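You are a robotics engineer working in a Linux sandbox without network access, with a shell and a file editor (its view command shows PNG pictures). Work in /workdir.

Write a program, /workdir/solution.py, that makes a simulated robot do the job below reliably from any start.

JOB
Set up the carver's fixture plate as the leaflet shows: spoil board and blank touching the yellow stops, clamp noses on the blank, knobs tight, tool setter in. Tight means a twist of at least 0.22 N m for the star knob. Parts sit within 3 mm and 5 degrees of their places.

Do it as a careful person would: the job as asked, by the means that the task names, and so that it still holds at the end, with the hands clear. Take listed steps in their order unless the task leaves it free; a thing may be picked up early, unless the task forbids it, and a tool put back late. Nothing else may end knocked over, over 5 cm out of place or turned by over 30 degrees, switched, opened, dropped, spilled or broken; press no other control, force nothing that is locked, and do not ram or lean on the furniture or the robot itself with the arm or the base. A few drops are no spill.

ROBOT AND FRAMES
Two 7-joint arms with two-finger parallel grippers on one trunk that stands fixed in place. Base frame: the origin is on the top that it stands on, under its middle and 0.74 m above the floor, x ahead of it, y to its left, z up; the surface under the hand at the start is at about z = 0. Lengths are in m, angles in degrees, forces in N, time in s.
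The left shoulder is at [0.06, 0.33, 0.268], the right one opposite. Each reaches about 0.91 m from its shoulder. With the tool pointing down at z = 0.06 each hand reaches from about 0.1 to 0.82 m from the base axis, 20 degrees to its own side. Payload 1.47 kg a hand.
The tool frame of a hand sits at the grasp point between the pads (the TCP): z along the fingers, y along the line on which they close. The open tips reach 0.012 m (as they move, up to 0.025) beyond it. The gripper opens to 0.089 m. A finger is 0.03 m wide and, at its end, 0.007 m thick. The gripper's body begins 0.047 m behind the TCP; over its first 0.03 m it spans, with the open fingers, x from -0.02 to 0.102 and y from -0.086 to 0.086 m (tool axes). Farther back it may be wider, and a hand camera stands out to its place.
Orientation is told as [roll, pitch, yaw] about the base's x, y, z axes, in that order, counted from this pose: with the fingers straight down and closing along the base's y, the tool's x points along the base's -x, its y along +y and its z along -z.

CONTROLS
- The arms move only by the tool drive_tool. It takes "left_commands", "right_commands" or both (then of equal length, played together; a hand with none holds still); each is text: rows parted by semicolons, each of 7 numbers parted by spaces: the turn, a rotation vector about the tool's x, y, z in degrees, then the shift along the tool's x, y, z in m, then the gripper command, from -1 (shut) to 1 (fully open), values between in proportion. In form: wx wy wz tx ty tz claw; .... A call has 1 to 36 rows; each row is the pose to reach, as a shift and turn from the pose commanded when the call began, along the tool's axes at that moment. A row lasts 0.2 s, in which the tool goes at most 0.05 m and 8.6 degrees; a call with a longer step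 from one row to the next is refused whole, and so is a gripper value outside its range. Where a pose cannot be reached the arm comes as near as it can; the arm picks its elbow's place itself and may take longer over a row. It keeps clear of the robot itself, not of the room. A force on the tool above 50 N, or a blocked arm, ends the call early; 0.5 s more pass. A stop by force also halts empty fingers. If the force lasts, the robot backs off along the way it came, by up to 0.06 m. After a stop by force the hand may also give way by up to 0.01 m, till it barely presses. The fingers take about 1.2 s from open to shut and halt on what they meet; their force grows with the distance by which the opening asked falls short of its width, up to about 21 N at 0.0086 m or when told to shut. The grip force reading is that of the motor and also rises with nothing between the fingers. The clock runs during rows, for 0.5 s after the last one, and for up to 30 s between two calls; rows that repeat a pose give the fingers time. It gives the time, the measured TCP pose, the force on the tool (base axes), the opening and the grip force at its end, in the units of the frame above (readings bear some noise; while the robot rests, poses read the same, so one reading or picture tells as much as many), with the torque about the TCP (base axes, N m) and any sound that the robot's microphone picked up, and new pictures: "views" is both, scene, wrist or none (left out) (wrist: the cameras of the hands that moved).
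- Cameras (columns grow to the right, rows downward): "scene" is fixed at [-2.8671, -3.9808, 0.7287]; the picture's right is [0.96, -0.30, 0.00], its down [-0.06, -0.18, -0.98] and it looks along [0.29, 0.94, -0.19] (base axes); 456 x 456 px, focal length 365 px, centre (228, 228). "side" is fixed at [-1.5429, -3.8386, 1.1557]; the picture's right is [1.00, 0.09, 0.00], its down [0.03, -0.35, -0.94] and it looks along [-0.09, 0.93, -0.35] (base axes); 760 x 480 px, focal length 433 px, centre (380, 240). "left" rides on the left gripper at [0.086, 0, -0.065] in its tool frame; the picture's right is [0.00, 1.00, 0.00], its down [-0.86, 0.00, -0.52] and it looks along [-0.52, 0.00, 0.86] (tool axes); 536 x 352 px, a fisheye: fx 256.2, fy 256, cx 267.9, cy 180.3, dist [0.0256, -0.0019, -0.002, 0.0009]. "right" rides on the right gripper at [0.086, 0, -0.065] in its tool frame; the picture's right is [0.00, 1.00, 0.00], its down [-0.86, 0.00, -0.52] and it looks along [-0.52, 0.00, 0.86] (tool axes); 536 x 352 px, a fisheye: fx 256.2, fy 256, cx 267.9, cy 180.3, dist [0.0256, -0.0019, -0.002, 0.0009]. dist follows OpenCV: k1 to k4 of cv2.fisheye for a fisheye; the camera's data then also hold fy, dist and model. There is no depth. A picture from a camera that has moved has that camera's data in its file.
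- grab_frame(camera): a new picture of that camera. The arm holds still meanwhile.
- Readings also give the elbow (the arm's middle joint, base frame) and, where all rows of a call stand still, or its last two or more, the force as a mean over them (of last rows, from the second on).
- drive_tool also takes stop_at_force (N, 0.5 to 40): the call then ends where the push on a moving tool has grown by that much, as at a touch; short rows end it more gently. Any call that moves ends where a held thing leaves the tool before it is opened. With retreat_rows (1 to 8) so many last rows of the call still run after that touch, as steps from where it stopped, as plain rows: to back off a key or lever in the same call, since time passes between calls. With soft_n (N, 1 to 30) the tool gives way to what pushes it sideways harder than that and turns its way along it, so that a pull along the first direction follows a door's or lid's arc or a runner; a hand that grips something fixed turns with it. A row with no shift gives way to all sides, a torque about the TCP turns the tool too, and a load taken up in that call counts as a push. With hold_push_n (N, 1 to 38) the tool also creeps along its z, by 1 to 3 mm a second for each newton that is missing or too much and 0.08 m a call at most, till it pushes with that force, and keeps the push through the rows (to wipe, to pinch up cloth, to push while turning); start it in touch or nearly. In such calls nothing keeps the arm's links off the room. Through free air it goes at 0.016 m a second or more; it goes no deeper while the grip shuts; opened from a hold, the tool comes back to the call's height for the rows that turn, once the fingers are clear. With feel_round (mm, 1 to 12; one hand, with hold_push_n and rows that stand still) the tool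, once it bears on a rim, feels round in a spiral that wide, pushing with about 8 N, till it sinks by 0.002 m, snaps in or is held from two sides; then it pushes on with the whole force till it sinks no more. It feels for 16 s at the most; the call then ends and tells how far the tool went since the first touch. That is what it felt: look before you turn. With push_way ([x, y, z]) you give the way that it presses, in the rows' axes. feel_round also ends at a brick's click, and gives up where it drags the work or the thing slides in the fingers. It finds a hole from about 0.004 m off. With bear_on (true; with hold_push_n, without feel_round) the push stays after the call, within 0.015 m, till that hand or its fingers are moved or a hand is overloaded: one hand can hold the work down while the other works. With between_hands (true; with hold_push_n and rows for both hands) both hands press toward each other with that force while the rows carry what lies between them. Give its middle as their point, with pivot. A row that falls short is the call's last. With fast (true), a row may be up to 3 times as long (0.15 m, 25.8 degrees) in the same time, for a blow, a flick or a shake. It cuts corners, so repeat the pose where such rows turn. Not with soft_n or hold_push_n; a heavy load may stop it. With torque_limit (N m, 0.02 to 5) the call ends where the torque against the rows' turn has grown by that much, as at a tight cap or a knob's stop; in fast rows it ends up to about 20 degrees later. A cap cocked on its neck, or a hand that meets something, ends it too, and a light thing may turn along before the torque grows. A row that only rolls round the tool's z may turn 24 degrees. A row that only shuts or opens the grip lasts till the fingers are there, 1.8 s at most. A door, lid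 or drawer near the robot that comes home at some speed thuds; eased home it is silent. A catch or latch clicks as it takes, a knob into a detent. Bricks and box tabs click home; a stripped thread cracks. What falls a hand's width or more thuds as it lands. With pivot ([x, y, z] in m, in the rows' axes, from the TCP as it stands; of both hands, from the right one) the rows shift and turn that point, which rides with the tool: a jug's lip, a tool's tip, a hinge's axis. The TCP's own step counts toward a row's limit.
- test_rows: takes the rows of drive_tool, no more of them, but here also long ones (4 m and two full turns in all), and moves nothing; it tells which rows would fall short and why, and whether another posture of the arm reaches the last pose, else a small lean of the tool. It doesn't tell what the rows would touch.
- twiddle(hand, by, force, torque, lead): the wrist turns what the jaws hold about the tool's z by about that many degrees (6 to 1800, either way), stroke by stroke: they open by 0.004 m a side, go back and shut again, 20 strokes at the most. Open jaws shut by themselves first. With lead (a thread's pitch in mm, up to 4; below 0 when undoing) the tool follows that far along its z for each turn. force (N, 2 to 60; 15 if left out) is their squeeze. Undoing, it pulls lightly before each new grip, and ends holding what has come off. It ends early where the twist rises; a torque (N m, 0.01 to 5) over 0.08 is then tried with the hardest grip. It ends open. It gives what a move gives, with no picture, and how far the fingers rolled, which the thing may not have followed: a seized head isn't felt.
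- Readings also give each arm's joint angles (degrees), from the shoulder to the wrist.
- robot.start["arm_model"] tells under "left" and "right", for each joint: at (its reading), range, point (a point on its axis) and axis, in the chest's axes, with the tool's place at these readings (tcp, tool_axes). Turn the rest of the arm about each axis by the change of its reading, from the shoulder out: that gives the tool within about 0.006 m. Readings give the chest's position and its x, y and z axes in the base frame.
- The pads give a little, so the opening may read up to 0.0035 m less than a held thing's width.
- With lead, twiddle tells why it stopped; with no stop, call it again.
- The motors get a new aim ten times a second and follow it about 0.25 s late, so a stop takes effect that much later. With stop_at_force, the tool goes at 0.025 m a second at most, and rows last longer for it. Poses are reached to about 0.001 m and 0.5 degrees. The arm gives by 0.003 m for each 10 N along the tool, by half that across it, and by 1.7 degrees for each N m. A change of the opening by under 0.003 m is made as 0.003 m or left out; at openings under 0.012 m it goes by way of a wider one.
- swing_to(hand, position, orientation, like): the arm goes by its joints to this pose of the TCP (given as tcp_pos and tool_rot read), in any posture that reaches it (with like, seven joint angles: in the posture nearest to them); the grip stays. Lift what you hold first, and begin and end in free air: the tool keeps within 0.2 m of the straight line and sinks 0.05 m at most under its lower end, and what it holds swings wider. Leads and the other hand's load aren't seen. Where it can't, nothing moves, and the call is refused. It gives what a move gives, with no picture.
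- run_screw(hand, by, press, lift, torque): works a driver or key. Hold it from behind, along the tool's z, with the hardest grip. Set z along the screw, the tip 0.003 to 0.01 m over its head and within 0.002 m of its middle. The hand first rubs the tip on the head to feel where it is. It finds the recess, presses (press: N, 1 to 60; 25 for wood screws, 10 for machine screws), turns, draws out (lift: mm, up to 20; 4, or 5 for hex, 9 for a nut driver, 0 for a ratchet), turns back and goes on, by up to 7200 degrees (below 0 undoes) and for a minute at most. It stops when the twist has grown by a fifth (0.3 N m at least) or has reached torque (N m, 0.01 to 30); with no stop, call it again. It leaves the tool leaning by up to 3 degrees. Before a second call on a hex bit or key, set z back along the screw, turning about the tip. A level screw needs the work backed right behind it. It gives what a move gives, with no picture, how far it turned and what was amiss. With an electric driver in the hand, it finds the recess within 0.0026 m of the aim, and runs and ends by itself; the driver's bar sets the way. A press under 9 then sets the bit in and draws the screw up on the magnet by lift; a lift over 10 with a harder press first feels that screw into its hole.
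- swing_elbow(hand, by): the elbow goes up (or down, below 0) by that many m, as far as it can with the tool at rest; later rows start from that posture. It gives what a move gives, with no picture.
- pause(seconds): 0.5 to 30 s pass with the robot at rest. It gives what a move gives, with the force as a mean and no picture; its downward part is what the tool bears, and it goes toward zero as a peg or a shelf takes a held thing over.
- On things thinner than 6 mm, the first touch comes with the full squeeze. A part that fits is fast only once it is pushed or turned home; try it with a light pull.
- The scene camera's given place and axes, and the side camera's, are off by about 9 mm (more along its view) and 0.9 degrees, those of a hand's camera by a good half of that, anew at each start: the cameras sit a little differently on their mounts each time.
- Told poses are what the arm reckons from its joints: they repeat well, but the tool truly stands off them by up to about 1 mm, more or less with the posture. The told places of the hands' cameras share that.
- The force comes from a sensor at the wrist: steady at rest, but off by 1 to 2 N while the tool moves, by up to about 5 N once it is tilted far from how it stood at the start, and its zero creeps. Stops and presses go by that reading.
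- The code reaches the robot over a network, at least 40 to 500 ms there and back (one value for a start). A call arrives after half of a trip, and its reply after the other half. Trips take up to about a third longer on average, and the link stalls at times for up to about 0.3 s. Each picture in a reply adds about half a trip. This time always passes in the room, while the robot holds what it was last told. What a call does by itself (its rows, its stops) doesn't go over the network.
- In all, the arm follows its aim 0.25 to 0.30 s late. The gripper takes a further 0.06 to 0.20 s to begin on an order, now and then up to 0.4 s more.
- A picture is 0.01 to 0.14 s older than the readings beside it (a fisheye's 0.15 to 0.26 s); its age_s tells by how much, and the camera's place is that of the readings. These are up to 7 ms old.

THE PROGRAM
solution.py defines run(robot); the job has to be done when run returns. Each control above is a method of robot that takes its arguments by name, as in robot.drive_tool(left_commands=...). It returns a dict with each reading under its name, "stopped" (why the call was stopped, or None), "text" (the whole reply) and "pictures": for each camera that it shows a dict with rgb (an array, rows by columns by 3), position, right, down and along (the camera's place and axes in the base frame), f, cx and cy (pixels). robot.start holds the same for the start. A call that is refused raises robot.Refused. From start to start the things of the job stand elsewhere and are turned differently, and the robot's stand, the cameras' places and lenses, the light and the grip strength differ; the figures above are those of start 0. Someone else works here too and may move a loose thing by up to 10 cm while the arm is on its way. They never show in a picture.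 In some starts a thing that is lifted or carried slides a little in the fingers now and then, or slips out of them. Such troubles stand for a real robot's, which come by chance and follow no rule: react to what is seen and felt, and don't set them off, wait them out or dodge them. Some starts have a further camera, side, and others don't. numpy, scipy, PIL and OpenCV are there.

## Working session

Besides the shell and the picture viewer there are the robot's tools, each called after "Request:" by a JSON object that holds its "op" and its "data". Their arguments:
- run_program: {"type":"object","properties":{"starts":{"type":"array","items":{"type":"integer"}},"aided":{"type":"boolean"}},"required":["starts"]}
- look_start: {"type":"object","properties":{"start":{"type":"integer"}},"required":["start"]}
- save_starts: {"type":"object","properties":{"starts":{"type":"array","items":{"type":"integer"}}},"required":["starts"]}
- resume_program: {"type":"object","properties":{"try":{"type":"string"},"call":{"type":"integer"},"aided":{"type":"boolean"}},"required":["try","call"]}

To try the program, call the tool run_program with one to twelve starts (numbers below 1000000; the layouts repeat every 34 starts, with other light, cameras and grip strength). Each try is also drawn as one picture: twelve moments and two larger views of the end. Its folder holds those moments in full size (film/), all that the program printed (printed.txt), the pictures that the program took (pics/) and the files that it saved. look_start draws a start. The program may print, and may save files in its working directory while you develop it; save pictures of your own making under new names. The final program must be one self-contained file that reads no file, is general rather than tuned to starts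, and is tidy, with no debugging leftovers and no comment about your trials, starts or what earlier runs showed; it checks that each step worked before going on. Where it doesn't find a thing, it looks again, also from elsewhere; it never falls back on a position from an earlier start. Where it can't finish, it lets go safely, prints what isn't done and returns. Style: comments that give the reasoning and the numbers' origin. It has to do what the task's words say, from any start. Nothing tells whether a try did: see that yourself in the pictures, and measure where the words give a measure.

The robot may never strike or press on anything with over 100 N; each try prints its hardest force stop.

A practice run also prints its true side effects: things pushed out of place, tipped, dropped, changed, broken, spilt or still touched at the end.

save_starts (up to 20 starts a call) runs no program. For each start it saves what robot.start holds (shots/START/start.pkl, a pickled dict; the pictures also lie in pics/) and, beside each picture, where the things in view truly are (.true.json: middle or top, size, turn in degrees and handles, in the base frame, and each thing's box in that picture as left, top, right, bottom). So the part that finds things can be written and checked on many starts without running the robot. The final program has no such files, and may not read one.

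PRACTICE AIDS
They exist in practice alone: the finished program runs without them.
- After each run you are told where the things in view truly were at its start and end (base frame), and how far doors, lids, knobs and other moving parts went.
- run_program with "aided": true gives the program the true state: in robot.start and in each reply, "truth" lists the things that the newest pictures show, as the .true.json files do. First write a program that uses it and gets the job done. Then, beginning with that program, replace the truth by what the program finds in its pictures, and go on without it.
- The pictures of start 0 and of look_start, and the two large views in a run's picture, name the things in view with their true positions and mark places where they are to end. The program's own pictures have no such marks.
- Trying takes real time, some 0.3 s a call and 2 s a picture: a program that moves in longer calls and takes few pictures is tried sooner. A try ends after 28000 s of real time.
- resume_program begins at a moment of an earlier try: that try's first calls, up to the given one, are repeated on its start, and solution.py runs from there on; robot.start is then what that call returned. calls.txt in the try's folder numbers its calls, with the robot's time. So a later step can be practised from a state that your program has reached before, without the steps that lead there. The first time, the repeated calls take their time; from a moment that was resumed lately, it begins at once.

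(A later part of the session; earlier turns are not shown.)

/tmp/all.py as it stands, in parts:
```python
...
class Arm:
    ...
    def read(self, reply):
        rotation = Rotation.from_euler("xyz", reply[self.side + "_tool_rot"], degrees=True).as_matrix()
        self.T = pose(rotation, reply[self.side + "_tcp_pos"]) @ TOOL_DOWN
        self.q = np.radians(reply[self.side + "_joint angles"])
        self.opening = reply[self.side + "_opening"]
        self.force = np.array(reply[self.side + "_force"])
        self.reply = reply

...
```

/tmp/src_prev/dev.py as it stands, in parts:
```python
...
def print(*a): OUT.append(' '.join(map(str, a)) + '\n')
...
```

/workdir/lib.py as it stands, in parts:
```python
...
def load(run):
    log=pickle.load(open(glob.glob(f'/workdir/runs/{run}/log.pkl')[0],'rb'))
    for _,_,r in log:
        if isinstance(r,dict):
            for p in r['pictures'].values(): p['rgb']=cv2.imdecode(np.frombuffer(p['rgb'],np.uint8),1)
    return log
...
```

Request:
{"op": "run_program", "data": {"starts": [7,8,9,13,16,5,3], "aided": true}}

```text
start 7: the program ran to its end; ended at 2525 s after 1081 calls; force stops 0; side effects: none; picture: runs/027_start7/film.png
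truly, at the start (base frame, m): yellow stop middle [0.18, 0.275, 0.018], turned -3.0 degrees; red heel post middle [0.521, 0.375, 0.021], turned -147.0 degrees; blue strap clamp middle [0.327, -0.397, 0.005], turned 128.0 degrees; yellow stop middle [0.329, 0.43, 0.018], turned -92.0 degrees; red heel post middle [0.549, 0.253, 0.021], turned -101.0 degrees; blue strap clamp middle [0.157, -0.256, 0.005], turned 76.0 degrees; yellow stop middle [0.489, 0.119, 0.018], turned 89.0 degrees; red heel post middle [0.473, -0.031, 0.021], turned 60.0 degrees; blue strap clamp middle [0.187, -0.466, 0.005], turned -71.0 degrees; spoil board middle [0.146, 0.168, 0.005], turned 18.0 degrees; thick carving blank middle [0.358, 0.285, 0.009], turned -90.0 degrees; green tool setter middle [0.165, -0.178, 0.016], turned 31.0 degrees; star knob middle [0.454, -0.177, 0.012], turned 1.0 degrees; star knob middle [0.436, -0.273, 0.012], turned 151.0 degrees; star knob middle [0.28, -0.249, 0.012], turned -96.0 degrees; leaflet middle [0.613, -0.046, 0.133], turned -91.0 degrees
truly, at the end (base frame, m): yellow stop middle [0.37, 0.048, 0.023], turned -46.0 degrees; red heel post middle [0.737, 0.268, 0.011], turned -18.0 degrees; blue strap clamp middle [0.327, -0.397, 0.005], turned 128.0 degrees; yellow stop middle [0.37, -0.052, 0.023], turned 147.0 degrees; red heel post middle [0.421, -0.002, 0.026], turned -144.0 degrees; blue strap clamp middle [0.157, -0.256, 0.005], turned 76.0 degrees; red heel post middle [0.245, 0.046, 0.026], turned -30.0 degrees; blue strap clamp middle [0.187, -0.466, 0.005], turned -71.0 degrees; spoil board middle [0.334, -0.002, 0.023], turned 90.0 degrees; thick carving blank middle [0.334, -0.002, 0.037], turned -90.0 degrees; green tool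 setter middle [0.165, -0.178, 0.016], turned 31.0 degrees; star knob middle [0.454, -0.177, 0.012], turned 1.0 degrees; star knob middle [0.436, -0.273, 0.012], turned 151.0 degrees; star knob middle [0.28, -0.249, 0.012], turned -96.0 degrees
[44] !!! heard thud
TEST DROP yellow stop
yellow stop: test drop.
[257] !!! heard thud
TEST DROP red heel post
red heel post: test drop.
red heel post: none is to be seen.
red heel post: none is to be seen.
red heel post: none is to be seen.
red heel post: none is to be seen.
red heel post: none is to be seen.
red heel post: none is to be seen.
red heel post: none is to be seen.
red heel post: none is to be seen.
red heel post: none is to be seen.
red heel post: none is to be seen.
red heel post: none is to be seen.
red heel post: none is to be seen.
red heel post: none is to be seen.
red heel post: none is to be seen.
Giving up: the red heel post could not be put in its place.
Not done: red heel post, strap clamp, strap clamp, strap clamp, star knob, star knob, star knob, tool setter.
calls 1082 cpu 225

start 8: the program ran to its end; ended at 1836 s after 748 calls; force stops 0; side effects: none; picture: runs/027_start8/film.png
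truly, at the start (base frame, m): yellow stop middle [0.159, 0.202, 0.018], turned 51.0 degrees; red heel post middle [0.339, 0.407, 0.021], turned -87.0 degrees; blue strap clamp middle [0.181, -0.409, 0.005], turned 140.0 degrees; yellow stop middle [0.463, 0.459, 0.018], turned 124.0 degrees; red heel post middle [0.537, 0.378, 0.011], turned -8.0 degrees; blue strap clamp middle [0.361, -0.495, 0.005], turned -49.0 degrees; yellow stop middle [0.466, 0.389, 0.018], turned -129.0 degrees; red heel post middle [0.18, 0.152, 0.021], turned 96.0 degrees; blue strap clamp middle [0.394, -0.213, 0.005], turned -53.0 degrees; spoil board middle [0.267, 0.266, 0.005], turned -90.0 degrees; thick carving blank middle [0.38, 0.278, 0.009], turned -109.0 degrees; green tool setter middle [0.349, -0.32, 0.016], turned -35.0 degrees; star knob middle [0.297, -0.227, 0.012], turned 36.0 degrees; star knob middle [0.457, -0.312, 0.012], turned 107.0 degrees; star knob middle [0.14, -0.208, 0.012], turned -55.0 degrees; leaflet middle [0.609, -0.108, 0.133], turned -87.0 degrees
truly, at the end (base frame, m): yellow stop middle [0.37, 0.048, 0.023], turned 33.0 degrees; blue strap clamp middle [0.275, -0.05, 0.051], turned -90.0 degrees; yellow stop middle [0.37, -0.052, 0.023], turned 3.0 degrees; blue strap clamp middle [0.392, -0.002, 0.051], turned 90.0 degrees; red heel post middle [0.245, -0.05, 0.026], turned -138.0 degrees; blue strap clamp middle [0.274, 0.046, 0.051], turned -90.0 degrees; thick carving blank middle [0.334, -0.001, 0.037], turned -90.0 degrees; green tool setter middle [0.349, -0.32, 0.016], turned -35.0 degrees; star knob middle [0.156, -0.317, 0.012], turned 172.0 degrees; star knob middle [0.383, -0.002, 0.067], turned -118.0 degrees; star knob middle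 [0.283, 0.046, 0.067], turned 62.0 degrees
[46] !!! heard thud
TEST DROP yellow stop
yellow stop: test drop.
[134] REFUSED swing_to it found no way there; nothing moved
yellow stop: there is no room to set it down as it is held.
spoil board: the fingers met something beside it.
[295] !!! heard thud
TEST DROP red heel post
red heel post: test drop.
[376] REFUSED swing_to it found no way there; nothing moved
[418] !!! heard thud
TEST DROP strap clamp
strap clamp: test drop.
[456] !!! heard thud
TEST DROP strap clamp
strap clamp: test drop.
[493] !!! heard thud
TEST DROP strap clamp
strap clamp: test drop.
strap clamp: it lies the other way up.
[597] !!! heard thud
TEST DROP star knob
star knob: test drop.
[636] !!! heard thud
TEST DROP star knob
star knob: test drop.
star knob: no hand can get at it.
star knob: no hand can get at it.
star knob: no hand can get at it.
star knob: no hand can get at it.
star knob: no hand can get at it.
star knob: no hand can get at it.
star knob: no hand can get at it.
star knob: no hand can get at it.
star knob: no hand can get at it.
star knob: no hand can get at it.
star knob: no hand can get at it.
star knob: no hand can get at it.
star knob: no hand can get at it.
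star knob: no hand can get at it.
Giving up: the star knob could not be put in its place.
Not done: star knob, tool setter.
calls 749 cpu 315

start 9: the program ran to its end; ended at 497 s after 222 calls; force stops 0; side effects: none; picture: runs/027_start9/film.png
truly, at the start (base frame, m): yellow stop middle [0.282, 0.478, 0.018], turned -88.0 degrees; red heel post middle [0.365, 0.526, 0.021], turned 118.0 degrees; blue strap clamp middle [0.473, 0.059, 0.005], turned -3.0 degrees; yellow stop middle [0.096, 0.123, 0.018], turned -95.0 degrees; red heel post middle [0.114, 0.259, 0.021], turned -60.0 degrees; blue strap clamp middle [0.427, -0.242, 0.005], turned 66.0 degrees; yellow stop middle [0.552, 0.37, 0.018], turned 87.0 degrees; red heel post middle [0.199, 0.298, 0.021], turned -155.0 degrees; blue strap clamp middle [0.126, -0.077, 0.005], turned 94.0 degrees; spoil board middle [0.272, 0.352, 0.005], turned -88.0 degrees; thick carving blank middle [0.354, 0.385, 0.009], turned -87.0 degrees; green tool setter middle [0.444, -0.085, 0.016], turned 160.0 degrees; star knob middle [0.224, -0.108, 0.012], turned -46.0 degrees; star knob middle [0.364, -0.126, 0.012], turned 165.0 degrees; star knob middle [0.163, -0.198, 0.012], turned 75.0 degrees; drilled post block middle [0.453, 0.373, 0.01], turned -90.0 degrees
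truly, at the end (base frame, m): yellow stop middle [0.333, 0.196, 0.023], turned -163.0 degrees; red heel post middle [0.365, 0.526, 0.021], turned 118.0 degrees; blue strap clamp middle [0.473, 0.059, 0.005], turned -3.0 degrees; yellow stop middle [0.369, 0.148, 0.023], turned -95.0 degrees; red heel post middle [0.114, 0.259, 0.021], turned -60.0 degrees; blue strap clamp middle [0.427, -0.242, 0.005], turned 66.0 degrees; red heel post middle [0.199, 0.298, 0.021], turned -155.0 degrees; blue strap clamp middle [0.126, -0.077, 0.005], turned 94.0 degrees; spoil board middle [0.272, 0.352, 0.005], turned -88.0 degrees; thick carving blank middle [0.354, 0.385, 0.009], turned -87.0 degrees; green tool setter middle [0.444, -0.085, 0.016], turned 160.0 degrees; star knob middle [0.224, -0.108, 0.012], turned -46.0 degrees; star knob middle [0.364, -0.126, 0.012], turned 165.0 degrees; star knob middle [0.163, -0.198, 0.012], turned 75.0 degrees
[61] !!! heard thud
TEST DROP yellow stop
yellow stop: test drop.
yellow stop: no hand can get at it.
yellow stop: no hand can get at it.
yellow stop: no hand can get at it.
yellow stop: no hand can get at it.
yellow stop: no hand can get at it.
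yellow stop: no hand can get at it.
yellow stop: no hand can get at it.
yellow stop: no hand can get at it.
yellow stop: no hand can get at it.
yellow stop: no hand can get at it.
yellow stop: no hand can get at it.
yellow stop: no hand can get at it.
yellow stop: no hand can get at it.
yellow stop: no hand can get at it.
Giving up: the yellow stop could not be put in its place.
Not done: yellow stop, spoil board, blank, red heel post, red heel post, red heel post, strap clamp, strap clamp, strap clamp, star knob, star knob, star knob, tool setter.
calls 223 cpu 126

start 13: the program ran to its end; ended at 1005 s after 509 calls; force stops 0; side effects: none; picture: runs/027_start13/film.png
truly, at the start (base frame, m): yellow stop middle [0.479, -0.017, 0.018], turned -153.0 degrees; red heel post middle [0.518, 0.209, 0.021], turned 13.0 degrees; blue strap clamp middle [0.166, -0.091, 0.005], turned 157.0 degrees; yellow stop middle [0.154, 0.096, 0.018], turned -10.0 degrees; red heel post middle [0.272, 0.214, 0.021], turned -159.0 degrees; blue strap clamp middle [0.162, -0.248, 0.005], turned -144.0 degrees; yellow stop middle [0.224, 0.082, 0.018], turned 43.0 degrees; red heel post middle [0.501, 0.311, 0.021], turned -29.0 degrees; blue strap clamp middle [0.32, -0.386, 0.005], turned -36.0 degrees; spoil board middle [0.115, 0.179, 0.005], turned 0.0 degrees; thick carving blank middle [0.349, 0.219, 0.009], turned -91.0 degrees; green tool setter middle [0.312, -0.472, 0.016], turned -73.0 degrees; star knob middle [0.415, -0.58, 0.012], turned 175.0 degrees; star knob middle [0.233, -0.514, 0.012], turned 151.0 degrees; star knob middle [0.509, -0.46, 0.012], turned -130.0 degrees; leaflet middle [0.609, -0.157, 0.133], turned -91.0 degrees
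truly, at the end (base frame, m): blue strap clamp middle [0.275, -0.055, 0.051], turned -90.0 degrees; yellow stop middle [0.37, -0.052, 0.023], turned -93.0 degrees; blue strap clamp middle [0.219, 0.158, 0.005], turned -87.0 degrees; red heel post middle [0.246, -0.15, 0.026], turned -76.0 degrees; blue strap clamp middle [0.393, -0.102, 0.051], turned 90.0 degrees; spoil board middle [0.334, -0.102, 0.023], turned -90.0 degrees; thick carving blank middle [0.334, -0.102, 0.037], turned -90.0 degrees; green tool setter middle [0.312, -0.472, 0.016], turned -73.0 degrees; star knob middle [0.415, -0.58, 0.012], turned 175.0 degrees; star knob middle [0.233, -0.514, 0.012], turned 151.0 degrees; star knob middle [0.509, -0.46, 0.012], turned -130.0 degrees
 REFUSED drive_tool 1.11236 is not a number from -1 to 1
strap clamp: drive_tool was refused: 1.11236 is not a number from -1 to 1.
[452] REFUSED drive_tool 1.11236 is not a number from -1 to 1
strap clamp: drive_tool was refused: 1.11236 is not a number from -1 to 1.
[455] REFUSED drive_tool 1.11236 is not a number from -1 to 1
strap clamp: drive_tool was refused: 1.11236 is not a number from -1 to 1.
[457] REFUSED swing_to it found no way there; nothing moved
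[458] REFUSED drive_tool 1.11236 is not a number from -1 to 1
strap clamp: drive_tool was refused: 1.11236 is not a number from -1 to 1.
[460] REFUSED drive_tool 1.11236 is not a number from -1 to 1
strap clamp: drive_tool was refused: 1.11236 is not a number from -1 to 1.
[463] REFUSED drive_tool 1.11236 is not a number from -1 to 1
strap clamp: drive_tool was refused: 1.11236 is not a number from -1 to 1.
[465] REFUSED drive_tool 1.11236 is not a number from -1 to 1
strap clamp: drive_tool was refused: 1.11236 is not a number from -1 to 1.
[467] REFUSED drive_tool 1.11236 is not a number from -1 to 1
strap clamp: drive_tool was refused: 1.11236 is not a number from -1 to 1.
[468] !!! heard thud
strap clamp: the left arm was stopped on its way: stopped (left hand): the held thing left the tool; the commanded pose is now the measured one.
strap clamp: it lies the other way up.
Giving up: the strap clamp could not be put in its place.
Not done: strap clamp, star knob, star knob, star knob, tool setter.
calls 510 cpu 70

start 16: the program ran to its end; ended at 3250 s after 1320 calls; force stops 0; side effects: none; picture: runs/027_start16/film.png
truly, at the start (base frame, m): yellow stop middle [0.154, 0.052, 0.018], turned 21.0 degrees; red heel post middle [0.222, 0.154, 0.021], turned 1.0 degrees; blue strap clamp middle [0.331, -0.365, 0.005], turned -38.0 degrees; yellow stop middle [0.576, 0.262, 0.018], turned -117.0 degrees; red heel post middle [0.275, 0.291, 0.021], turned -72.0 degrees; blue strap clamp middle [0.539, -0.506, 0.005], turned -31.0 degrees; yellow stop middle [0.49, 0.296, 0.018], turned 54.0 degrees; red heel post middle [0.329, 0.078, 0.011], turned -180.0 degrees; blue strap clamp middle [0.447, -0.296, 0.005], turned 9.0 degrees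; spoil board middle [0.158, 0.168, 0.005], turned -93.0 degrees; thick carving blank middle [0.351, 0.232, 0.009], turned -88.0 degrees; green tool setter middle [0.187, -0.338, 0.016], turned -106.0 degrees; star knob middle [0.467, -0.124, 0.012], turned 64.0 degrees; star knob middle [0.342, -0.469, 0.012], turned 118.0 degrees; star knob middle [0.385, -0.553, 0.012], turned 39.0 degrees; leaflet middle [0.619, -0.165, 0.133], turned -93.0 degrees
truly, at the end (base frame, m): yellow stop middle [0.37, -0.052, 0.023], turned -11.0 degrees; red heel post middle [0.421, -0.102, 0.026], turned -75.0 degrees; blue strap clamp middle [0.392, -0.101, 0.051], turned 90.0 degrees; red heel post middle [0.245, -0.15, 0.026], turned 163.0 degrees; blue strap clamp middle [0.274, -0.053, 0.051], turned -90.0 degrees; yellow stop middle [0.333, -0.003, 0.023], turned -48.0 degrees; red heel post middle [0.245, -0.054, 0.026], turned -147.0 degrees; blue strap clamp middle [0.274, -0.15, 0.051], turned -90.0 degrees; spoil board middle [0.334, -0.101, 0.023], turned 90.0 degrees; thick carving blank middle [0.334, -0.101, 0.037], turned -90.0 degrees; green tool setter middle [0.405, -0.207, 0.028], turned 147.0 degrees; star knob middle [0.283, -0.15, 0.067], turned 175.0 degrees; star knob middle [0.383, -0.102, 0.067], turned 123.0 degrees; star knob middle [0.283, -0.054, 0.067], turned -44.0 degrees
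TEST DROP yellow stop
yellow stop: test drop.
yellow stop: the hand met something on its way down.
yellow stop: the fingers did not close on it.
[260] !!! heard thud
TEST DROP red heel post
red heel post: test drop.
TEST DROP strap clamp
strap clamp: test drop.
strap clamp: it lies the other way up.
strap clamp: there is no room to set it down as it is held.
[521] !!! heard thud
TEST DROP strap clamp
strap clamp: test drop.
strap clamp: it did not come up with the hand.
[569] !!! heard thud
TEST DROP star knob
star knob: test drop.
star knob: no hand can get at it.
star knob: no hand can get at it.
[615] !!! heard thud
TEST DROP star knob
star knob: test drop.
[720] !!! heard thud
TEST DROP star knob
star knob: test drop.
star knob: there is no room to set it down as it is held.
tool setter: it did not come up with the hand.
[842] !!! heard thud
TEST DROP tool setter
tool setter: test drop.
tool setter: it did not come up with the hand.
The tool setter is not in its place.
[942] !!! heard thud
TEST DROP tool setter
tool setter: test drop.
tool setter: none is to be seen.
tool setter: none is to be seen.
tool setter: none is to be seen.
tool setter: none is to be seen.
tool setter: none is to be seen.
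tool setter: none is to be seen.
tool setter: none is to be seen.
Giving up: the tool setter could not be put in its place.
Not done: tool setter.
calls 1321 cpu 246

start 5: the program ran to its end; ended at 1926 s after 796 calls; force stops 0; side effects: none; picture: runs/027_start5/film.png
truly, at the start (base frame, m): yellow stop middle [0.625, 0.459, 0.018], turned 171.0 degrees; red heel post middle [0.274, 0.592, 0.021], turned 77.0 degrees; blue strap clamp middle [0.365, 0.004, 0.005], turned 139.0 degrees; yellow stop middle [0.286, 0.388, 0.018], turned -77.0 degrees; red heel post middle [0.502, 0.616, 0.021], turned -141.0 degrees; blue strap clamp middle [0.489, -0.104, 0.005], turned -52.0 degrees; yellow stop middle [0.292, 0.487, 0.018], turned -137.0 degrees; red heel post middle [0.489, 0.323, 0.021], turned -8.0 degrees; blue strap clamp middle [0.301, -0.11, 0.005], turned 40.0 degrees; spoil board middle [0.171, 0.531, 0.005], turned 109.0 degrees; thick carving blank middle [0.351, 0.451, 0.009], turned -88.0 degrees; green tool setter middle [0.485, 0.01, 0.016], turned 172.0 degrees; star knob middle [0.131, 0.06, 0.012], turned -3.0 degrees; star knob middle [0.341, -0.182, 0.012], turned -5.0 degrees; star knob middle [0.201, -0.22, 0.012], turned 7.0 degrees; leaflet middle [0.629, 0.207, 0.133], turned -89.0 degrees
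truly, at the end (base frame, m): yellow stop middle [0.37, 0.148, 0.023], turned 59.0 degrees; red heel post middle [0.245, 0.15, 0.026], turned 52.0 degrees; blue strap clamp middle [0.275, 0.246, 0.051], turned -90.0 degrees; yellow stop middle [0.37, 0.249, 0.023], turned -79.0 degrees; red heel post middle [0.421, 0.199, 0.026], turned 63.0 degrees; blue strap clamp middle [0.393, 0.198, 0.051], turned 90.0 degrees; yellow stop middle [0.333, 0.297, 0.023], turned 161.0 degrees; red heel post middle [0.244, 0.246, 0.026], turned 100.0 degrees; blue strap clamp middle [0.274, 0.15, 0.051], turned -90.0 degrees; spoil board middle [0.334, 0.198, 0.023], turned 90.0 degrees; thick carving blank middle [0.334, 0.198, 0.037], turned -90.0 degrees; green tool setter middle [0.403, 0.09, 0.026], turned 1.0 degrees; star knob middle [0.283, 0.246, 0.067], turned 94.0 degrees; star knob middle [0.383, 0.198, 0.067], turned -175.0 degrees; star knob middle [0.283, 0.15, 0.067], turned 149.0 degrees
[66] !!! heard thud
TEST DROP yellow stop
yellow stop: test drop.
[160] REFUSED swing_to it found no way there; nothing moved
[298] !!! heard thud
TEST DROP red heel post
red heel post: test drop.
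[374] REFUSED swing_to it found no way there; nothing moved
[465] !!! heard thud
TEST DROP strap clamp
strap clamp: test drop.
strap clamp: it lies the other way up.
[561] !!! heard thud
TEST DROP star knob
star knob: test drop.
[600] !!! heard thud
TEST DROP star knob
star knob: test drop.
star knob: there is no room to set it down as it is held.
[749] !!! heard thud
TEST DROP tool setter
tool setter: test drop.
[766] REFUSED swing_to it found no way there; nothing moved
The fixture is set up.
calls 797 cpu 118

start 3: the program ran to its end; ended at 477 s after 205 calls; force stops 0; side effects: none; picture: runs/027_start3/film.png
truly, at the start (base frame, m): yellow stop middle [0.068, 0.175, 0.018], turned -4.0 degrees; red heel post middle [0.523, 0.398, 0.021], turned -47.0 degrees; blue strap clamp middle [0.469, -0.39, 0.005], turned 156.0 degrees; yellow stop middle [0.411, 0.471, 0.018], turned 143.0 degrees; red heel post middle [0.257, 0.355, 0.021], turned 49.0 degrees; blue strap clamp middle [0.37, -0.266, 0.005], turned 118.0 degrees; yellow stop middle [0.201, 0.242, 0.018], turned 28.0 degrees; red heel post middle [0.513, 0.129, 0.021], turned 4.0 degrees; blue strap clamp middle [0.046, -0.144, 0.005], turned -74.0 degrees; spoil board middle [0.258, 0.257, 0.005], turned -89.0 degrees; thick carving blank middle [0.341, 0.313, 0.009], turned -90.0 degrees; green tool setter middle [0.29, -0.226, 0.016], turned -86.0 degrees; star knob middle [0.334, -0.391, 0.012], turned -2.0 degrees; star knob middle [0.453, -0.258, 0.012], turned 88.0 degrees; star knob middle [0.223, -0.252, 0.012], turned -95.0 degrees; drilled post block middle [0.453, 0.273, 0.01], turned -90.0 degrees
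truly, at the end (base frame, m): yellow stop middle [0.333, 0.097, 0.023], turned 5.0 degrees; red heel post middle [0.523, 0.398, 0.021], turned -47.0 degrees; blue strap clamp middle [0.469, -0.39, 0.005], turned 156.0 degrees; yellow stop middle [0.122, 0.363, 0.008], turned 25.0 degrees; red heel post middle [0.257, 0.355, 0.021], turned 49.0 degrees; blue strap clamp middle [0.37, -0.266, 0.005], turned 118.0 degrees; yellow stop middle [0.369, 0.048, 0.023], turned 26.0 degrees; red heel post middle [0.513, 0.129, 0.021], turned 4.0 degrees; blue strap clamp middle [0.046, -0.144, 0.005], turned -74.0 degrees; spoil board middle [0.258, 0.257, 0.005], turned -89.0 degrees; thick carving blank middle [0.341, 0.313, 0.009], turned -90.0 degrees; green tool setter middle [0.29, -0.226, 0.016], turned -86.0 degrees; star knob middle [0.334, -0.391, 0.012], turned -2.0 degrees; star knob middle [0.453, -0.258, 0.012], turned 88.0 degrees; star knob middle [0.223, -0.252, 0.012], turned -95.0 degrees
[42] !!! heard thud
TEST DROP yellow stop
yellow stop: test drop.
yellow stop: no hand can get at it.
yellow stop: no hand can get at it.
yellow stop: no hand can get at it.
yellow stop: no hand can get at it.
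yellow stop: no hand can get at it.
yellow stop: no hand can get at it.
yellow stop: no hand can get at it.
yellow stop: no hand can get at it.
yellow stop: no hand can get at it.
yellow stop: no hand can get at it.
yellow stop: no hand can get at it.
yellow stop: no hand can get at it.
yellow stop: no hand can get at it.
yellow stop: no hand can get at it.
Giving up: the yellow stop could not be put in its place.
Not done: yellow stop, spoil board, blank, red heel post, red heel post, red heel post, strap clamp, strap clamp, strap clamp, star knob, star knob, star knob, tool setter.
calls 206 cpu 121
```

```bash
cd /workdir && cat > t70.py <<'EOF'
# natural slips: where the part was and where it ended
import glob,pickle,numpy as np,sys,re
for f in sorted(glob.glob('runs/0*/log.pkl')):
    d=f[:-7]
    try:txt=open(d+'dev.txt').read()
    except: txt=''
    if not ('left the tool' in txt or 'slipped' in txt or 'did not come up' in txt):continue
    log=pickle.load(open(f,'rb'))
    for i,(n,kw,r) in enumerate(log):
        if isinstance(r,dict) and r.get('stopped') and 'left the tool' in r['stopped']:
            side='left' if 'left hand' in r['stopped'] else 'right'
            g=[l for l in txt.split('\n') if re.match(r'\[(\d+)\] grip',l) and int(l[1:l.index(']')])<=i]
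            name=g[-1].split(' tilt')[0].split()[-2] if g else '?'
            later=[t for _,_,x in log[i+2:i+25] if isinstance(x,dict) for t in x.get('truth',[]) if name in t['name']]
            before={tuple(np.round(t['centre'],2)) for _,_,x in log[:i] if isinstance(x,dict) for t in x.get('truth',[]) if name in t['name']}
            new=[t for t in later if tuple(np.round(t['centre'],2)) not in before and t['centre'][2]<.06]
            print(d[5:],i,n,name,np.round(r[side+'_tcp_pos'],2),'->',new and (new[0]['centre'],new[0].get('tilt')))
EOF
python3 t70.py; ls -d runs/0{14,16,17,18,19,20,21,22,23,24}_* | wc -l; grep -v "check" runs/027_start16/dev.txt | cut -c1-200 | sed -n '/grip tool setter/,$p' | head -40
```

```text
014_start13/ 137 drive_tool board [0.11 0.18 0.13] -> ([0.114, 0.178, 0.005], 0)
016_start13/ 201 drive_tool blank [0.35 0.24 0.04] -> ([0.341, 0.218, 0.009], 0)
016_start13/ 345 drive_tool clamp [ 0.33 -0.37  0.13] -> ([0.328, -0.36, 0.005], 0)
016_start27/ 345 swing_to post [0.2  0.2  0.15] -> ([0.43, 0.104, 0.035], 0)
016_start27/ 585 drive_tool clamp [ 0.45 -0.4   0.13] -> ([0.441, -0.388, 0.012], 90)
017_start24/ 97 drive_tool stop [0.48 0.16 0.15] -> ([0.369, 0.048, 0.04], 1)
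020_start14/ 177 drive_tool blank [0.36 0.3  0.13] -> ([0.362, 0.282, 0.009], 0)
020_start14/ 304 swing_to post [0.39 0.11 0.16] -> ([0.428, 0.133, 0.039], 0)
020_start17/ 419 swing_to setter [ 0.38 -0.42  0.15] -> ([0.364, -0.453, 0.016], 0)
020_start17/ 433 swing_to setter [ 0.41 -0.25  0.14] -> ([0.42, -0.298, 0.016], 0)
020_start2/ 479 drive_tool setter [0.08 0.08 0.13] -> ([0.092, 0.063, 0.016], 0)
022_start10/ 48 swing_to stop [0.5  0.19 0.15] -> ([0.525, 0.243, 0.008], 90)
022_start13/ 115 drive_tool stop [ 0.33 -0.15  0.14] -> ([0.37, -0.179, 0.026], 90)
023_start22/ 140 drive_tool board [0.13 0.12 0.04] -> ([0.146, 0.139, 0.02], 0)
023_start26/ 386 drive_tool clamp [0.49 0.14 0.12] -> ([0.529, -0.321, 0.02], 0)
024_start33/ 314 drive_tool clamp [ 0.17 -0.02  0.13] -> ([0.201, -0.126, 0.02], 0)
026_start33/ 360 swing_to post [0.33 0.   0.15] -> ([0.303, -0.194, 0.011], 90)
027_start13/ 125 swing_to stop [0.19 0.07 0.13] -> ([0.165, 0.062, 0.008], 90)
027_start13/ 231 drive_tool blank [0.34 0.31 0.13] -> ([0.335, 0.288, 0.009], 0)
027_start13/ 286 drive_tool post [0.5  0.31 0.18] -> ([0.514, 0.316, 0.021], 0)
027_start13/ 468 swing_to clamp [0.22 0.16 0.13] -> ([0.169, 0.114, 0.005], 180)
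027_start16/ 109 drive_tool stop [0.52 0.36 0.09] -> ([0.483, 0.354, 0.008], 90)
027_start16/ 534 drive_tool clamp [ 0.44 -0.3   0.05] -> ([0.43, -0.296, 0.02], 0)
027_start16/ 826 drive_tool setter [ 0.19 -0.34  0.15] -> ([0.194, -0.256, 0.016], 180)
027_start16/ 899 drive_tool setter [ 0.36 -0.46  0.14] -> ([0.401, -0.208, 0.037], 180)
027_start16/ 942 drive_tool setter [ 0.4  -0.21  0.17] -> []
58
[824] grip tool setter left tilt 15 open 0.0312 at [ 0.188 -0.338  0.016] fit [-0.282  0.06   0.015] 0.2812 0.89528227 0.9133676 q [70, 54, 8, 68, 10, 58, 86]
tool setter: it did not come up with the hand.
[838] grip tool setter left tilt 0 open 0.0319 at [ 0.194 -0.254  0.016] fit [-2.39 -0.09 -0.05] 0.1152 0.8830751 0.97815347 q [73, 38, 5, 96, -4, 46, 48]
[840]    picked TRUE err [ -1.1   2.1 -14.1] lean 0/180
[842] !!! heard thud
TEST DROP tool setter
tool setter: test drop.
[857] grip tool setter right tilt 30 open 0.0319 at [ 0.18  -0.437  0.016] fit [-0.89  0.03 -0.02] 0.0644 0.89604884 0.9454515 q [-46, -12, 15, 166, -6, 55, -11]
[859]    picked TRUE err [ -0.6  -0.1 -14.8] lean 90/90
[861] in hand [-0.76  0.08  0.18] 1.48 0.0719 0.0657 
[864] lay by 0.0691 [ 0.179 -0.437  0.016]
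[877] grip tool setter right tilt 60 open 0.0315 at [ 0.306 -0.543  0.016] fit [-0.266  0.16   0.064] 0.1329 0.90913785 0.94041365 q [7, 63, -55, 97, 25, 105, 145]
[879]    picked TRUE err [  3.7  -2.4 -14.9] lean 90/90
[882] in hand [-1.36  0.07  1.33] -1.14 0.1558 0.1067 
[885] lay by 2.34 [ 0.306 -0.543  0.016]
[897] grip tool setter right tilt 0 open 0.0315 at [ 0.359 -0.461  0.016] fit [-2.03  0.06 -0.04] 0.1322 0.87096775 0.96793455 q [-22, -3, -2, 158, 0, 25, -86]
tool setter: it did not come up with the hand.
[910] grip tool setter right tilt 0 open 0.0315 at [ 0.356 -0.459  0.016] fit [-1.93  0.06 -0.07] 0.1141 0.8738204 0.980637 q [-52, -4, 30, 159, 5, 25, -108]
[912]    picked TRUE err [ -0.9  -1.8 -14.3] lean 0/180
[914] in hand [ 0.56  0.11 -1.27] 2.52 0.063 0.0329 
[914] plate [ 0.16  -0.187 -0.038]
[917] insert [0. 0. 0.] [-0.02 -0.33  4.01] [0.3 1.  0.1]
[919] insert [1.2 0.  0. ] [ 1.28 -0.23  3.81] [ 0.3  0.8 -0.2]
The tool setter is not in its place.
[939] grip tool setter right tilt 0 open 0.0315 at [ 0.402 -0.215  0.025] fit [ 0. -0.  0.] 1.0 0.0 0.0 q [18, 0, 1, 151, 1, 28, 48]
[941]    picked TRUE err [  3.6   2.1 -11.9] lean 1/178
[942] !!! heard thud
TEST DROP tool setter
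tool setter: test drop.
tool setter: none is to be seen.
[1030] swing off by 30.5 deg
tool setter: none is to be seen.
tool setter: none is to be seen.
[1135] swing off by 30.6 deg
tool setter: none is to be seen.
tool setter: none is to be seen.
[1241] swing off by 28.2 deg
tool setter: none is to be seen.
tool setter: none is to be seen.
Giving up: the tool setter could not be put in its place.
```

```bash
cd /workdir && ls && wc -l src/*.py && cat build.sh && cat src/a_parts.py
```

```text
__pycache__
a1.txt
a2.txt
ba.pkl
ba.py
ba2.py
base.py
build.sh
cam.py
carve.py
carve_left.pkl
carve_right.pkl
cases
cl.py
col.py
dims.py
e1.py
e2.py
e3.py
e4.py
ed.py
fin.py
kin.py
knobs.pkl
lay.py
lib.py
m6.py
mont.py
mp.py
pics
pv.py
rp.py
runs
shots
solution.py
src
start0
t1.py
t10.py
t11.py
t12.py
t13.py
t14.py
t15.py
t16.py
t17.py
t18.py
t19.py
t2.py
t20.py
t21.py
t22.py
t23.py
t24.py
t25.py
t26.py
t27.py
t28.py
t29.py
t3.py
t30.py
t31.py
t32.py
t33.py
t34.py
t35.py
t36.py
t37.py
t38.py
t39.py
t4.py
t40.py
t41.py
t42.py
t43.py
t44.py
t45.py
t46.py
t47.py
t48.py
t49.py
t5.py
t50.py
t51.py
t52.py
t53.py
t54.py
t55.py
t56.py
t57.py
t58.py
t59.py
t6.py
t60.py
t61.py
t62.py
t63.py
t64.py
t65.py
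t66.py
t67.py
t68.py
t69.py
t7.py
t70.py
t8.py
t9.py
tr.py
v
x_boards.py
x_drag.py
x_drop.py
x_guard.py
x_links.py
x_push.py
x_survey.py
x_swing.py
xl.pkl
   290 src/a_parts.py
   554 src/b_vision.py
   468 src/c_motion.py
   320 src/d_bench.py
    57 src/dev.py
   196 src/e_plans.py
   464 src/f_job.py
  2349 total
#!/bin/bash
# ./build.sh [final | experiment.py]
cd /workdir
join() { for f in "$@"; do cat $f; echo; echo; done | sed -e :a -e '/^\n*$/{$d;N;ba' -e '}'; }
if [ "$1" = final ]; then join src/[a-z]_*.py > solution.py; else join src/[a-z]_*.py $1 src/dev.py > solution.py; fi
python3 -m py_compile solution.py && wc -l solution.py
"""Set up the carver's fixture plate in the leaflet's order.

Stops, spoil board, blank, heel posts, clamps, knobs and tool setter are found with the hand
cameras by fitting their outlines, carried by whichever arm has room, and seated by touch.
Lengths are in m and angles in degrees unless a name says otherwise; poses are 4 x 4 matrices.
"""
import collections
import copy
import functools
import itertools

import cv2
import numpy as np
from numpy.linalg import inv, norm
from scipy.ndimage import maximum_filter1d
from scipy.optimize import least_squares
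from scipy.sparse.csgraph import dijkstra
from scipy.spatial import ConvexHull
from scipy.spatial.distance import cdist
from scipy.spatial.transform import Rotation

# ------------------------------------------------------------------------------------ geometry

X, Y, Z = np.eye(3)


class Trouble(Exception):
    """A step did not work out; the message says why."""


def pose(rotation=np.eye(3), position=(0, 0, 0)):
    T = np.eye(4)
    T[:3, :3], T[:3, 3] = rotation, position
    return T


def shift(position):
    return pose(position=position)


def turn(axis, degrees):
    return pose(Rotation.from_rotvec(np.multiply(axis, degrees), degrees=True).as_matrix())


def apply(T, points):
    return np.asarray(points) @ T[:3, :3].T + T[:3, 3]


def unit(v):
    return v / (norm(v, axis=-1, keepdims=True) + 1e-12)


def angle(u, v):
    return np.degrees(np.arccos(np.clip(unit(u) @ unit(v), -1, 1)))


def rotation_between(A, B):
    """Rotation vector (radians, base axes) that takes pose A's axes to pose B's."""
    return Rotation.from_matrix(B[:3, :3] @ A[:3, :3].T).as_rotvec()


def blend(A, B, share):
    R = Rotation.from_rotvec(share * rotation_between(A, B)).as_matrix() @ A[:3, :3]
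    return pose(R, A[:3, 3] + share * (B[:3, 3] - A[:3, 3]))


def ramp(value, low, high):
    return np.clip((value - low) / (high - low), 0, 1)


def disc(radius):
    return cv2.getStructuringElement(cv2.MORPH_ELLIPSE, (2 * radius + 1,) * 2)


def lathe(*profile):
    """Corners of a convex turned body, from (radius, height) pairs."""
    a = np.radians(np.arange(0, 360, 15))
    return np.vstack([np.c_[r * np.cos(a), r * np.sin(a), np.full(len(a), z)] for r, z in profile])


def box(low, high):
    return np.array(list(itertools.product(*zip(low, high))))


def slab(length, width, height):
    return box((-length / 2, -width / 2, 0), (length / 2, width / 2, height))


def beyond(corners, points):
    """How far points lie outside a convex body as seen from above, below zero inside."""
    sides = ConvexHull(corners[:, :2]).equations
    return (points[..., :2] @ sides[:, :2].T + sides[:, 2]).max(-1)


def skin(pieces, spacing=0.004):
    """Points that cover the surfaces of convex pieces, for clearance checks."""
    points = []
    for piece in pieces:
        for a, b, c in piece[ConvexHull(piece).simplices]:
            n = int(max(norm(b - a), norm(c - a), norm(c - b)) / spacing) + 1
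            i, j = np.triu_indices(n + 1)
            points.append(a + np.outer(i / n, b - a) + np.outer((j - i) / n, c - a))
    points = np.vstack(points)
    return points[np.unique(np.round(points / spacing * 1.3), axis=0, return_index=True)[1]]


# ------------------------------------------------------------------------------- the kit's parts
# All sizes are those of the kit, measured from close views with a calibrated hand camera.
# A part's frame has its origin in the middle of its underside and z up as it is fitted.

class Shape:
    """A kind of part.

    pieces: convex bodies in its colour; marks: bodies in another colour, each with the side from which it hides the pieces;
    rests: (turn, yaws, rarity) for each way it can lie on a level top;
    pinches: (closing axis, width, point to hold, how far the tips may pass below that point);
    spin: the turn about z after which it looks the same again.
    """

    def __init__(self, name, pieces, rests, pinches=(), spin=360, marks=(), count=1):
        self.name, self.pieces, self.rests, self.pinches = name, pieces, rests, pinches
        self.spin, self.marks, self.count, self.kind = spin, marks, count, self
        self.corners = np.vstack(list(pieces) + [corners for corners, _ in marks])
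        self.height = self.corners[:, 2].max()
        self.middle = Z * self.height / 2
        self.radius = norm(self.corners - self.middle, axis=1).max()
        self.skin = skin(pieces)

    def looking(self, pieces):
        """The same kind of part with another outline."""
        other = copy.copy(self)
        other.pieces, other.marks = pieces, ()
        return other

    def lowest(self, T):
        return apply(T, self.corners)[:, 2].min()

    def resting(self, turned, xy, level):
        """The pose with the given turn, its middle over xy and its lowest point on level."""
        return shift([*(np.asarray(xy[:2]) - apply(turned, self.middle)[:2]), level - self.lowest(turned)]) @ turned


UPRIGHT, UPSIDE_DOWN, ON_SIDE, ON_END = np.eye(4), turn(X, 180), turn(X, 90), turn(Y, -90)
ROUND = 15
ROUND_RESTS = [(UPRIGHT, [0], 0), (ON_END, range(0, 360, 20), 0.03), (UPSIDE_DOWN, [0], 0.1)]
FLAT_RESTS = [(UPRIGHT, range(0, 180, 10), 0)]
SPIGOT = 0.013


def pin_shape(name, radius, height):
    """The tips end 6 mm above the head's shoulder, and so above the plate; lying, it can also be held endwise."""
    pieces = [lathe((0.0033, 0), (0.0045, 0.002), (0.0045, SPIGOT)), lathe((radius, SPIGOT), (radius, height))]
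    pinches = [(Y, 2 * radius, 0.029 * Z, 0.01), (Z, height, height / 2 * Z, 0.006)]
    return Shape(name, pieces, ROUND_RESTS, pinches, ROUND, count=3)


def board_shape(name, thickness):
    """Held 25 mm off the middle, the fingers come down between the studs and the stops."""
    pinches = [(Y, 0.056, np.array([x, 0, thickness / 2]), 0.003) for x in (0, -0.025, 0.025, -0.05, 0.05, -0.075, 0.075)]
    return Shape(name, [slab(0.18, 0.056, thickness)], FLAT_RESTS, pinches, 180)


STOP = pin_shape("yellow stop", 0.008, 0.036)
POST = pin_shape("red heel post", 0.011, 0.041)
SPOIL = board_shape("spoil board", 0.010)
BLANK = board_shape("blank", 0.018)
BLOCK = Shape("post block", [slab(0.17, 0.096, 0.02)], FLAT_RESTS)

# The clamp's x points to its bevelled nose; the hole lies off the middle, toward the nose.
CLAMP_HOLE = np.array([0.009, 0, 0])
CLAMP = Shape(
    "strap clamp",
    [np.array([(x, y, z) for y in (-0.012, 0.012)
               for x, z in ((0.041, 0), (0.041, 0.003), (0.028, 0.01), (-0.041, 0.01), (-0.041, 0))])],
    [(UPRIGHT, range(0, 360, 12), 0), (ON_END, range(0, 360, 30), 0.1),
     (ON_SIDE, range(0, 360, 12), 0.2), (inv(ON_SIDE), range(0, 360, 12), 0.2)],
    [(axis, width, np.array([x, 0, 0.005]), 0.003) for x in (0.009, -0.008, 0.021, -0.028) for axis, width in ((Y, 0.024), (Z, 0.01))]
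    + [(X, 0.082, 0.005 * Z, 0.004)],
    marks=[(lathe((0.0045, 0.01)) + CLAMP_HOLE, Z), (lathe((0.0045, 0)) + CLAMP_HOLE, -Z)], count=3)
# Rolled over onto its back it looks much the same; only the picture from the grip is close enough to tell.
ROLLED_OVER = shift(CLAMP.height * Z) @ UPSIDE_DOWN

# Six lobes round a core, on a brass hub. The first lobe lies on x, so pads along y meet two each.
# Toppled, it stands on one lobe or two, or leans at 52 degrees on two and the hub.
KNOB_HUB = lathe((0.008, 0), (0.008, 0.011))
KNOB = Shape(
    "star knob",
    [lathe((0.0145, 0.011), (0.0145, 0.023))]
    + [apply(turn(Z, a), lathe((0.005, 0.011), (0.005, 0.023))[::2] + 0.0125 * X) for a in range(0, 360, 60)],
    [(UPRIGHT, range(0, 60, 15), 0), (UPSIDE_DOWN, range(0, 60, 15), 0.1)]
    + [(toppled, range(0, 360, 20), 0.1) for toppled in (ON_END, ON_SIDE, turn(X, 52))],
    [(Y, 0.032, 0.017 * Z, 0.008), (Z, 0.023, 0.0115 * Z, 0.008)], 60, [(KNOB_HUB, 0 * Z)], count=3)
HUB_REVERSED = shift((KNOB.height + 0.011) * Z) @ UPSIDE_DOWN

SETTER = Shape("tool setter", [lathe((0.016, 0), (0.016, 0.027))],
               [(UPRIGHT, [0], 0), (ON_END, range(0, 360, 20), 0.1), (UPSIDE_DOWN, [0], 0.2)],
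               [(Y, 0.032, 0.02 * Z, 0.007)], ROUND, [(lathe((0.0095, 0.027), (0.0095, 0.031)), Z)])

PINS, BOARDS, WOODS = (STOP, POST), (SPOIL, BLANK), (SPOIL, BLANK, BLOCK)
COLOURS = [(STOP,), (POST,), WOODS, (CLAMP,), (KNOB,), (SETTER,)]
SHAPES = sum(COLOURS, ())

# The plate's frame has its origin on the top face, under the blank's middle, with x toward the
# leaflet and y toward the end stop, as the leaflet's view from above has it.
PLATE_TOP = 0.018
PLATE_BODY = box((-0.11, -0.145, -PLATE_TOP), (0.11, 0.145, 0))
STOP_HOLES = [(0, 0.0982), (0.0362, 0.05), (0.0362, -0.05)]
# A pin can shift this far off its hole's axis before it bears on the wall.
PLAY = 0.0008
POST_HOLES = [(0.088, 0), (-0.088, 0.048), (-0.088, -0.048)]
POCKET, POCKET_DEPTH = (0.07, -0.108), 0.008
STACK = SPOIL.height + BLANK.height
STUDS = [(0.05, 0), (-0.05, 0.048), (-0.05, -0.048)]
STUD_HEIGHT = 0.045
STUD_BODIES = [lathe((0.004, 0), (0.004, STUD_HEIGHT)) + (*xy, 0) for xy in STUDS]
PLAIN_HOLES = [(0.088, 0.1), (0.088, 0.05), (0.088, -0.05), (-0.04, 0.125), (-0.04, -0.125),
               (-0.088, 0.1), (-0.088, 0), (-0.088, -0.1)]
# Circles to sight on: (middle, outer radius, the part whose colour it has).
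DARK = "dark hole"
RINGS = ([(xy, 0.012, STOP) for xy in STOP_HOLES] + [(xy, 0.012, POST) for xy in POST_HOLES]
         + [(POCKET, 0.0233, SETTER)])
CIRCLES = RINGS + [(xy, 0.0049, DARK) for xy in PLAIN_HOLES]

# The leaflet leans back on a stand, at 60 degrees; its frame has its origin in the middle of its foot.
LEAFLET_BODY = np.array([(x, y, z) for y in (-0.21, 0.21) for x, z in ((0, 0), (0.15, 0.265), (0.193, 0))])
LEAFLET_FACES = np.vstack([np.unique(ConvexHull(LEAFLET_BODY).equations.round(6), axis=0), (0, 0, 1, -0.265)])

# The robot's fixed parts as balls (x, y, z, radius): the mast's foot and bracket, its pole, which
# leans back by 1 in 4, and its head; then the column under a shoulder, from the shoulder's foot.
MAST = np.array([(0, 0, 0.02, 0.055), (0, 0, 0.07, 0.045), (0.04, 0, 0.1, 0.037), (-0.05, 0, 0.1, 0.04)]
                + [(0.03 - z / 4, 0, z, 0.025) for z in np.arange(0.13, 0.77, 0.03)] + [(-0.16, 0, 0.82, 0.07)])
COLUMN = np.array([(0, 0, 0.01, 0.068)] + [(0, 0, z, 0.057) for z in np.arange(0.05, 0.24, 0.045)])
COLUMN_BODIES = [lathe((0.066, 0), (0.066, 0.014)), lathe((0.052, 0), (0.052, 0.3))]

# ------------------------------------------------------------------------------------- the hand

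FULL_OPENING = 0.089
FINGER_WIDTH = 0.03
PAD_HALF_WIDTH = FINGER_WIDTH / 2 + 0.001
NO_LOAD = np.zeros((0, 3))
# The tool's axes at zero roll, pitch and yaw, and the camera's nominal mount, both as specified.
TOOL_DOWN = pose(np.diag([-1.0, 1, -1]))
CAMERA_MOUNT = pose(np.array([Y, unit(np.array([-0.856, 0, -0.517])), unit(np.array([-0.517, 0, 0.856]))]).T,
                    (0.086, 0, -0.065))


def tip_reach(opening):
    """How far the tips stand beyond the TCP: they swing on links of 55 mm (from touching a top)."""
    return np.sqrt(0.055 ** 2 - ((opening - 0.017) / 2) ** 2) - 0.0296


def hand_boxes(opening):
    """The gripper as (low, high) boxes in its tool frame, sized from the other hand's pictures."""
    w, tip = opening / 2, tip_reach(opening)
    finger = [((-PAD_HALF_WIDTH, w, tip - 0.04), (PAD_HALF_WIDTH, w + 0.007, tip)),
              ((-0.009, w, tip - 0.042), (0.009, w + 0.0135, tip - 0.007)),
              ((-0.015, w - 0.004, tip - 0.058), (0.015, w + 0.025, tip - 0.04)),
              ((-0.015, 0.02, tip - 0.1), (0.015, min(w + 0.05, 0.087), tip - 0.058))]
    mirrored = [((a[0], -b[1], a[2]), (b[0], -a[1], b[2])) for a, b in finger]
    body = [((-0.024, -0.054, -0.08), (0.034, 0.054, -0.047)),
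            ((-0.036, -0.054, -0.17), (0.038, 0.054, -0.08)),
            ((-0.057, -0.02, -0.125), (-0.03, 0.02, -0.078)),
            ((0.035, -0.01, -0.127), (0.08, 0.01, -0.088)),
            ((0.074, -0.016, -0.1), (0.11, 0.016, -0.062)),
            ((-0.046, -0.046, -0.29), (0.046, 0.046, -0.17))]
    return np.array(finger + mirrored + body)


def hand_corners(opening):
    return np.vstack([box(low, high) for low, high in hand_boxes(opening)])


@functools.cache
def hand_skin(*openings):
    """Points all over the hand, with its fingers at each of the openings."""
    fingers = [box(*size) for opening in openings for size in hand_boxes(opening)[:8]]
    return np.vstack([skin(fingers, 0.004), skin([box(*size) for size in hand_boxes(0)[8:]], 0.009),
                      *(hand_corners(opening) for opening in openings)])


@functools.cache
def hand_shell(opening):
    """A coarser skin, for keeping the hand off the walls and the leaflet."""
    return np.vstack([skin([box(*size) for size in hand_boxes(opening)[:-1]], 0.025), hand_corners(opening)[:-8]])


def tool_pose(position, yaw, pitch=0):
    return shift(position) @ turn(Z, yaw) @ turn(Y, pitch) @ TOOL_DOWN
```

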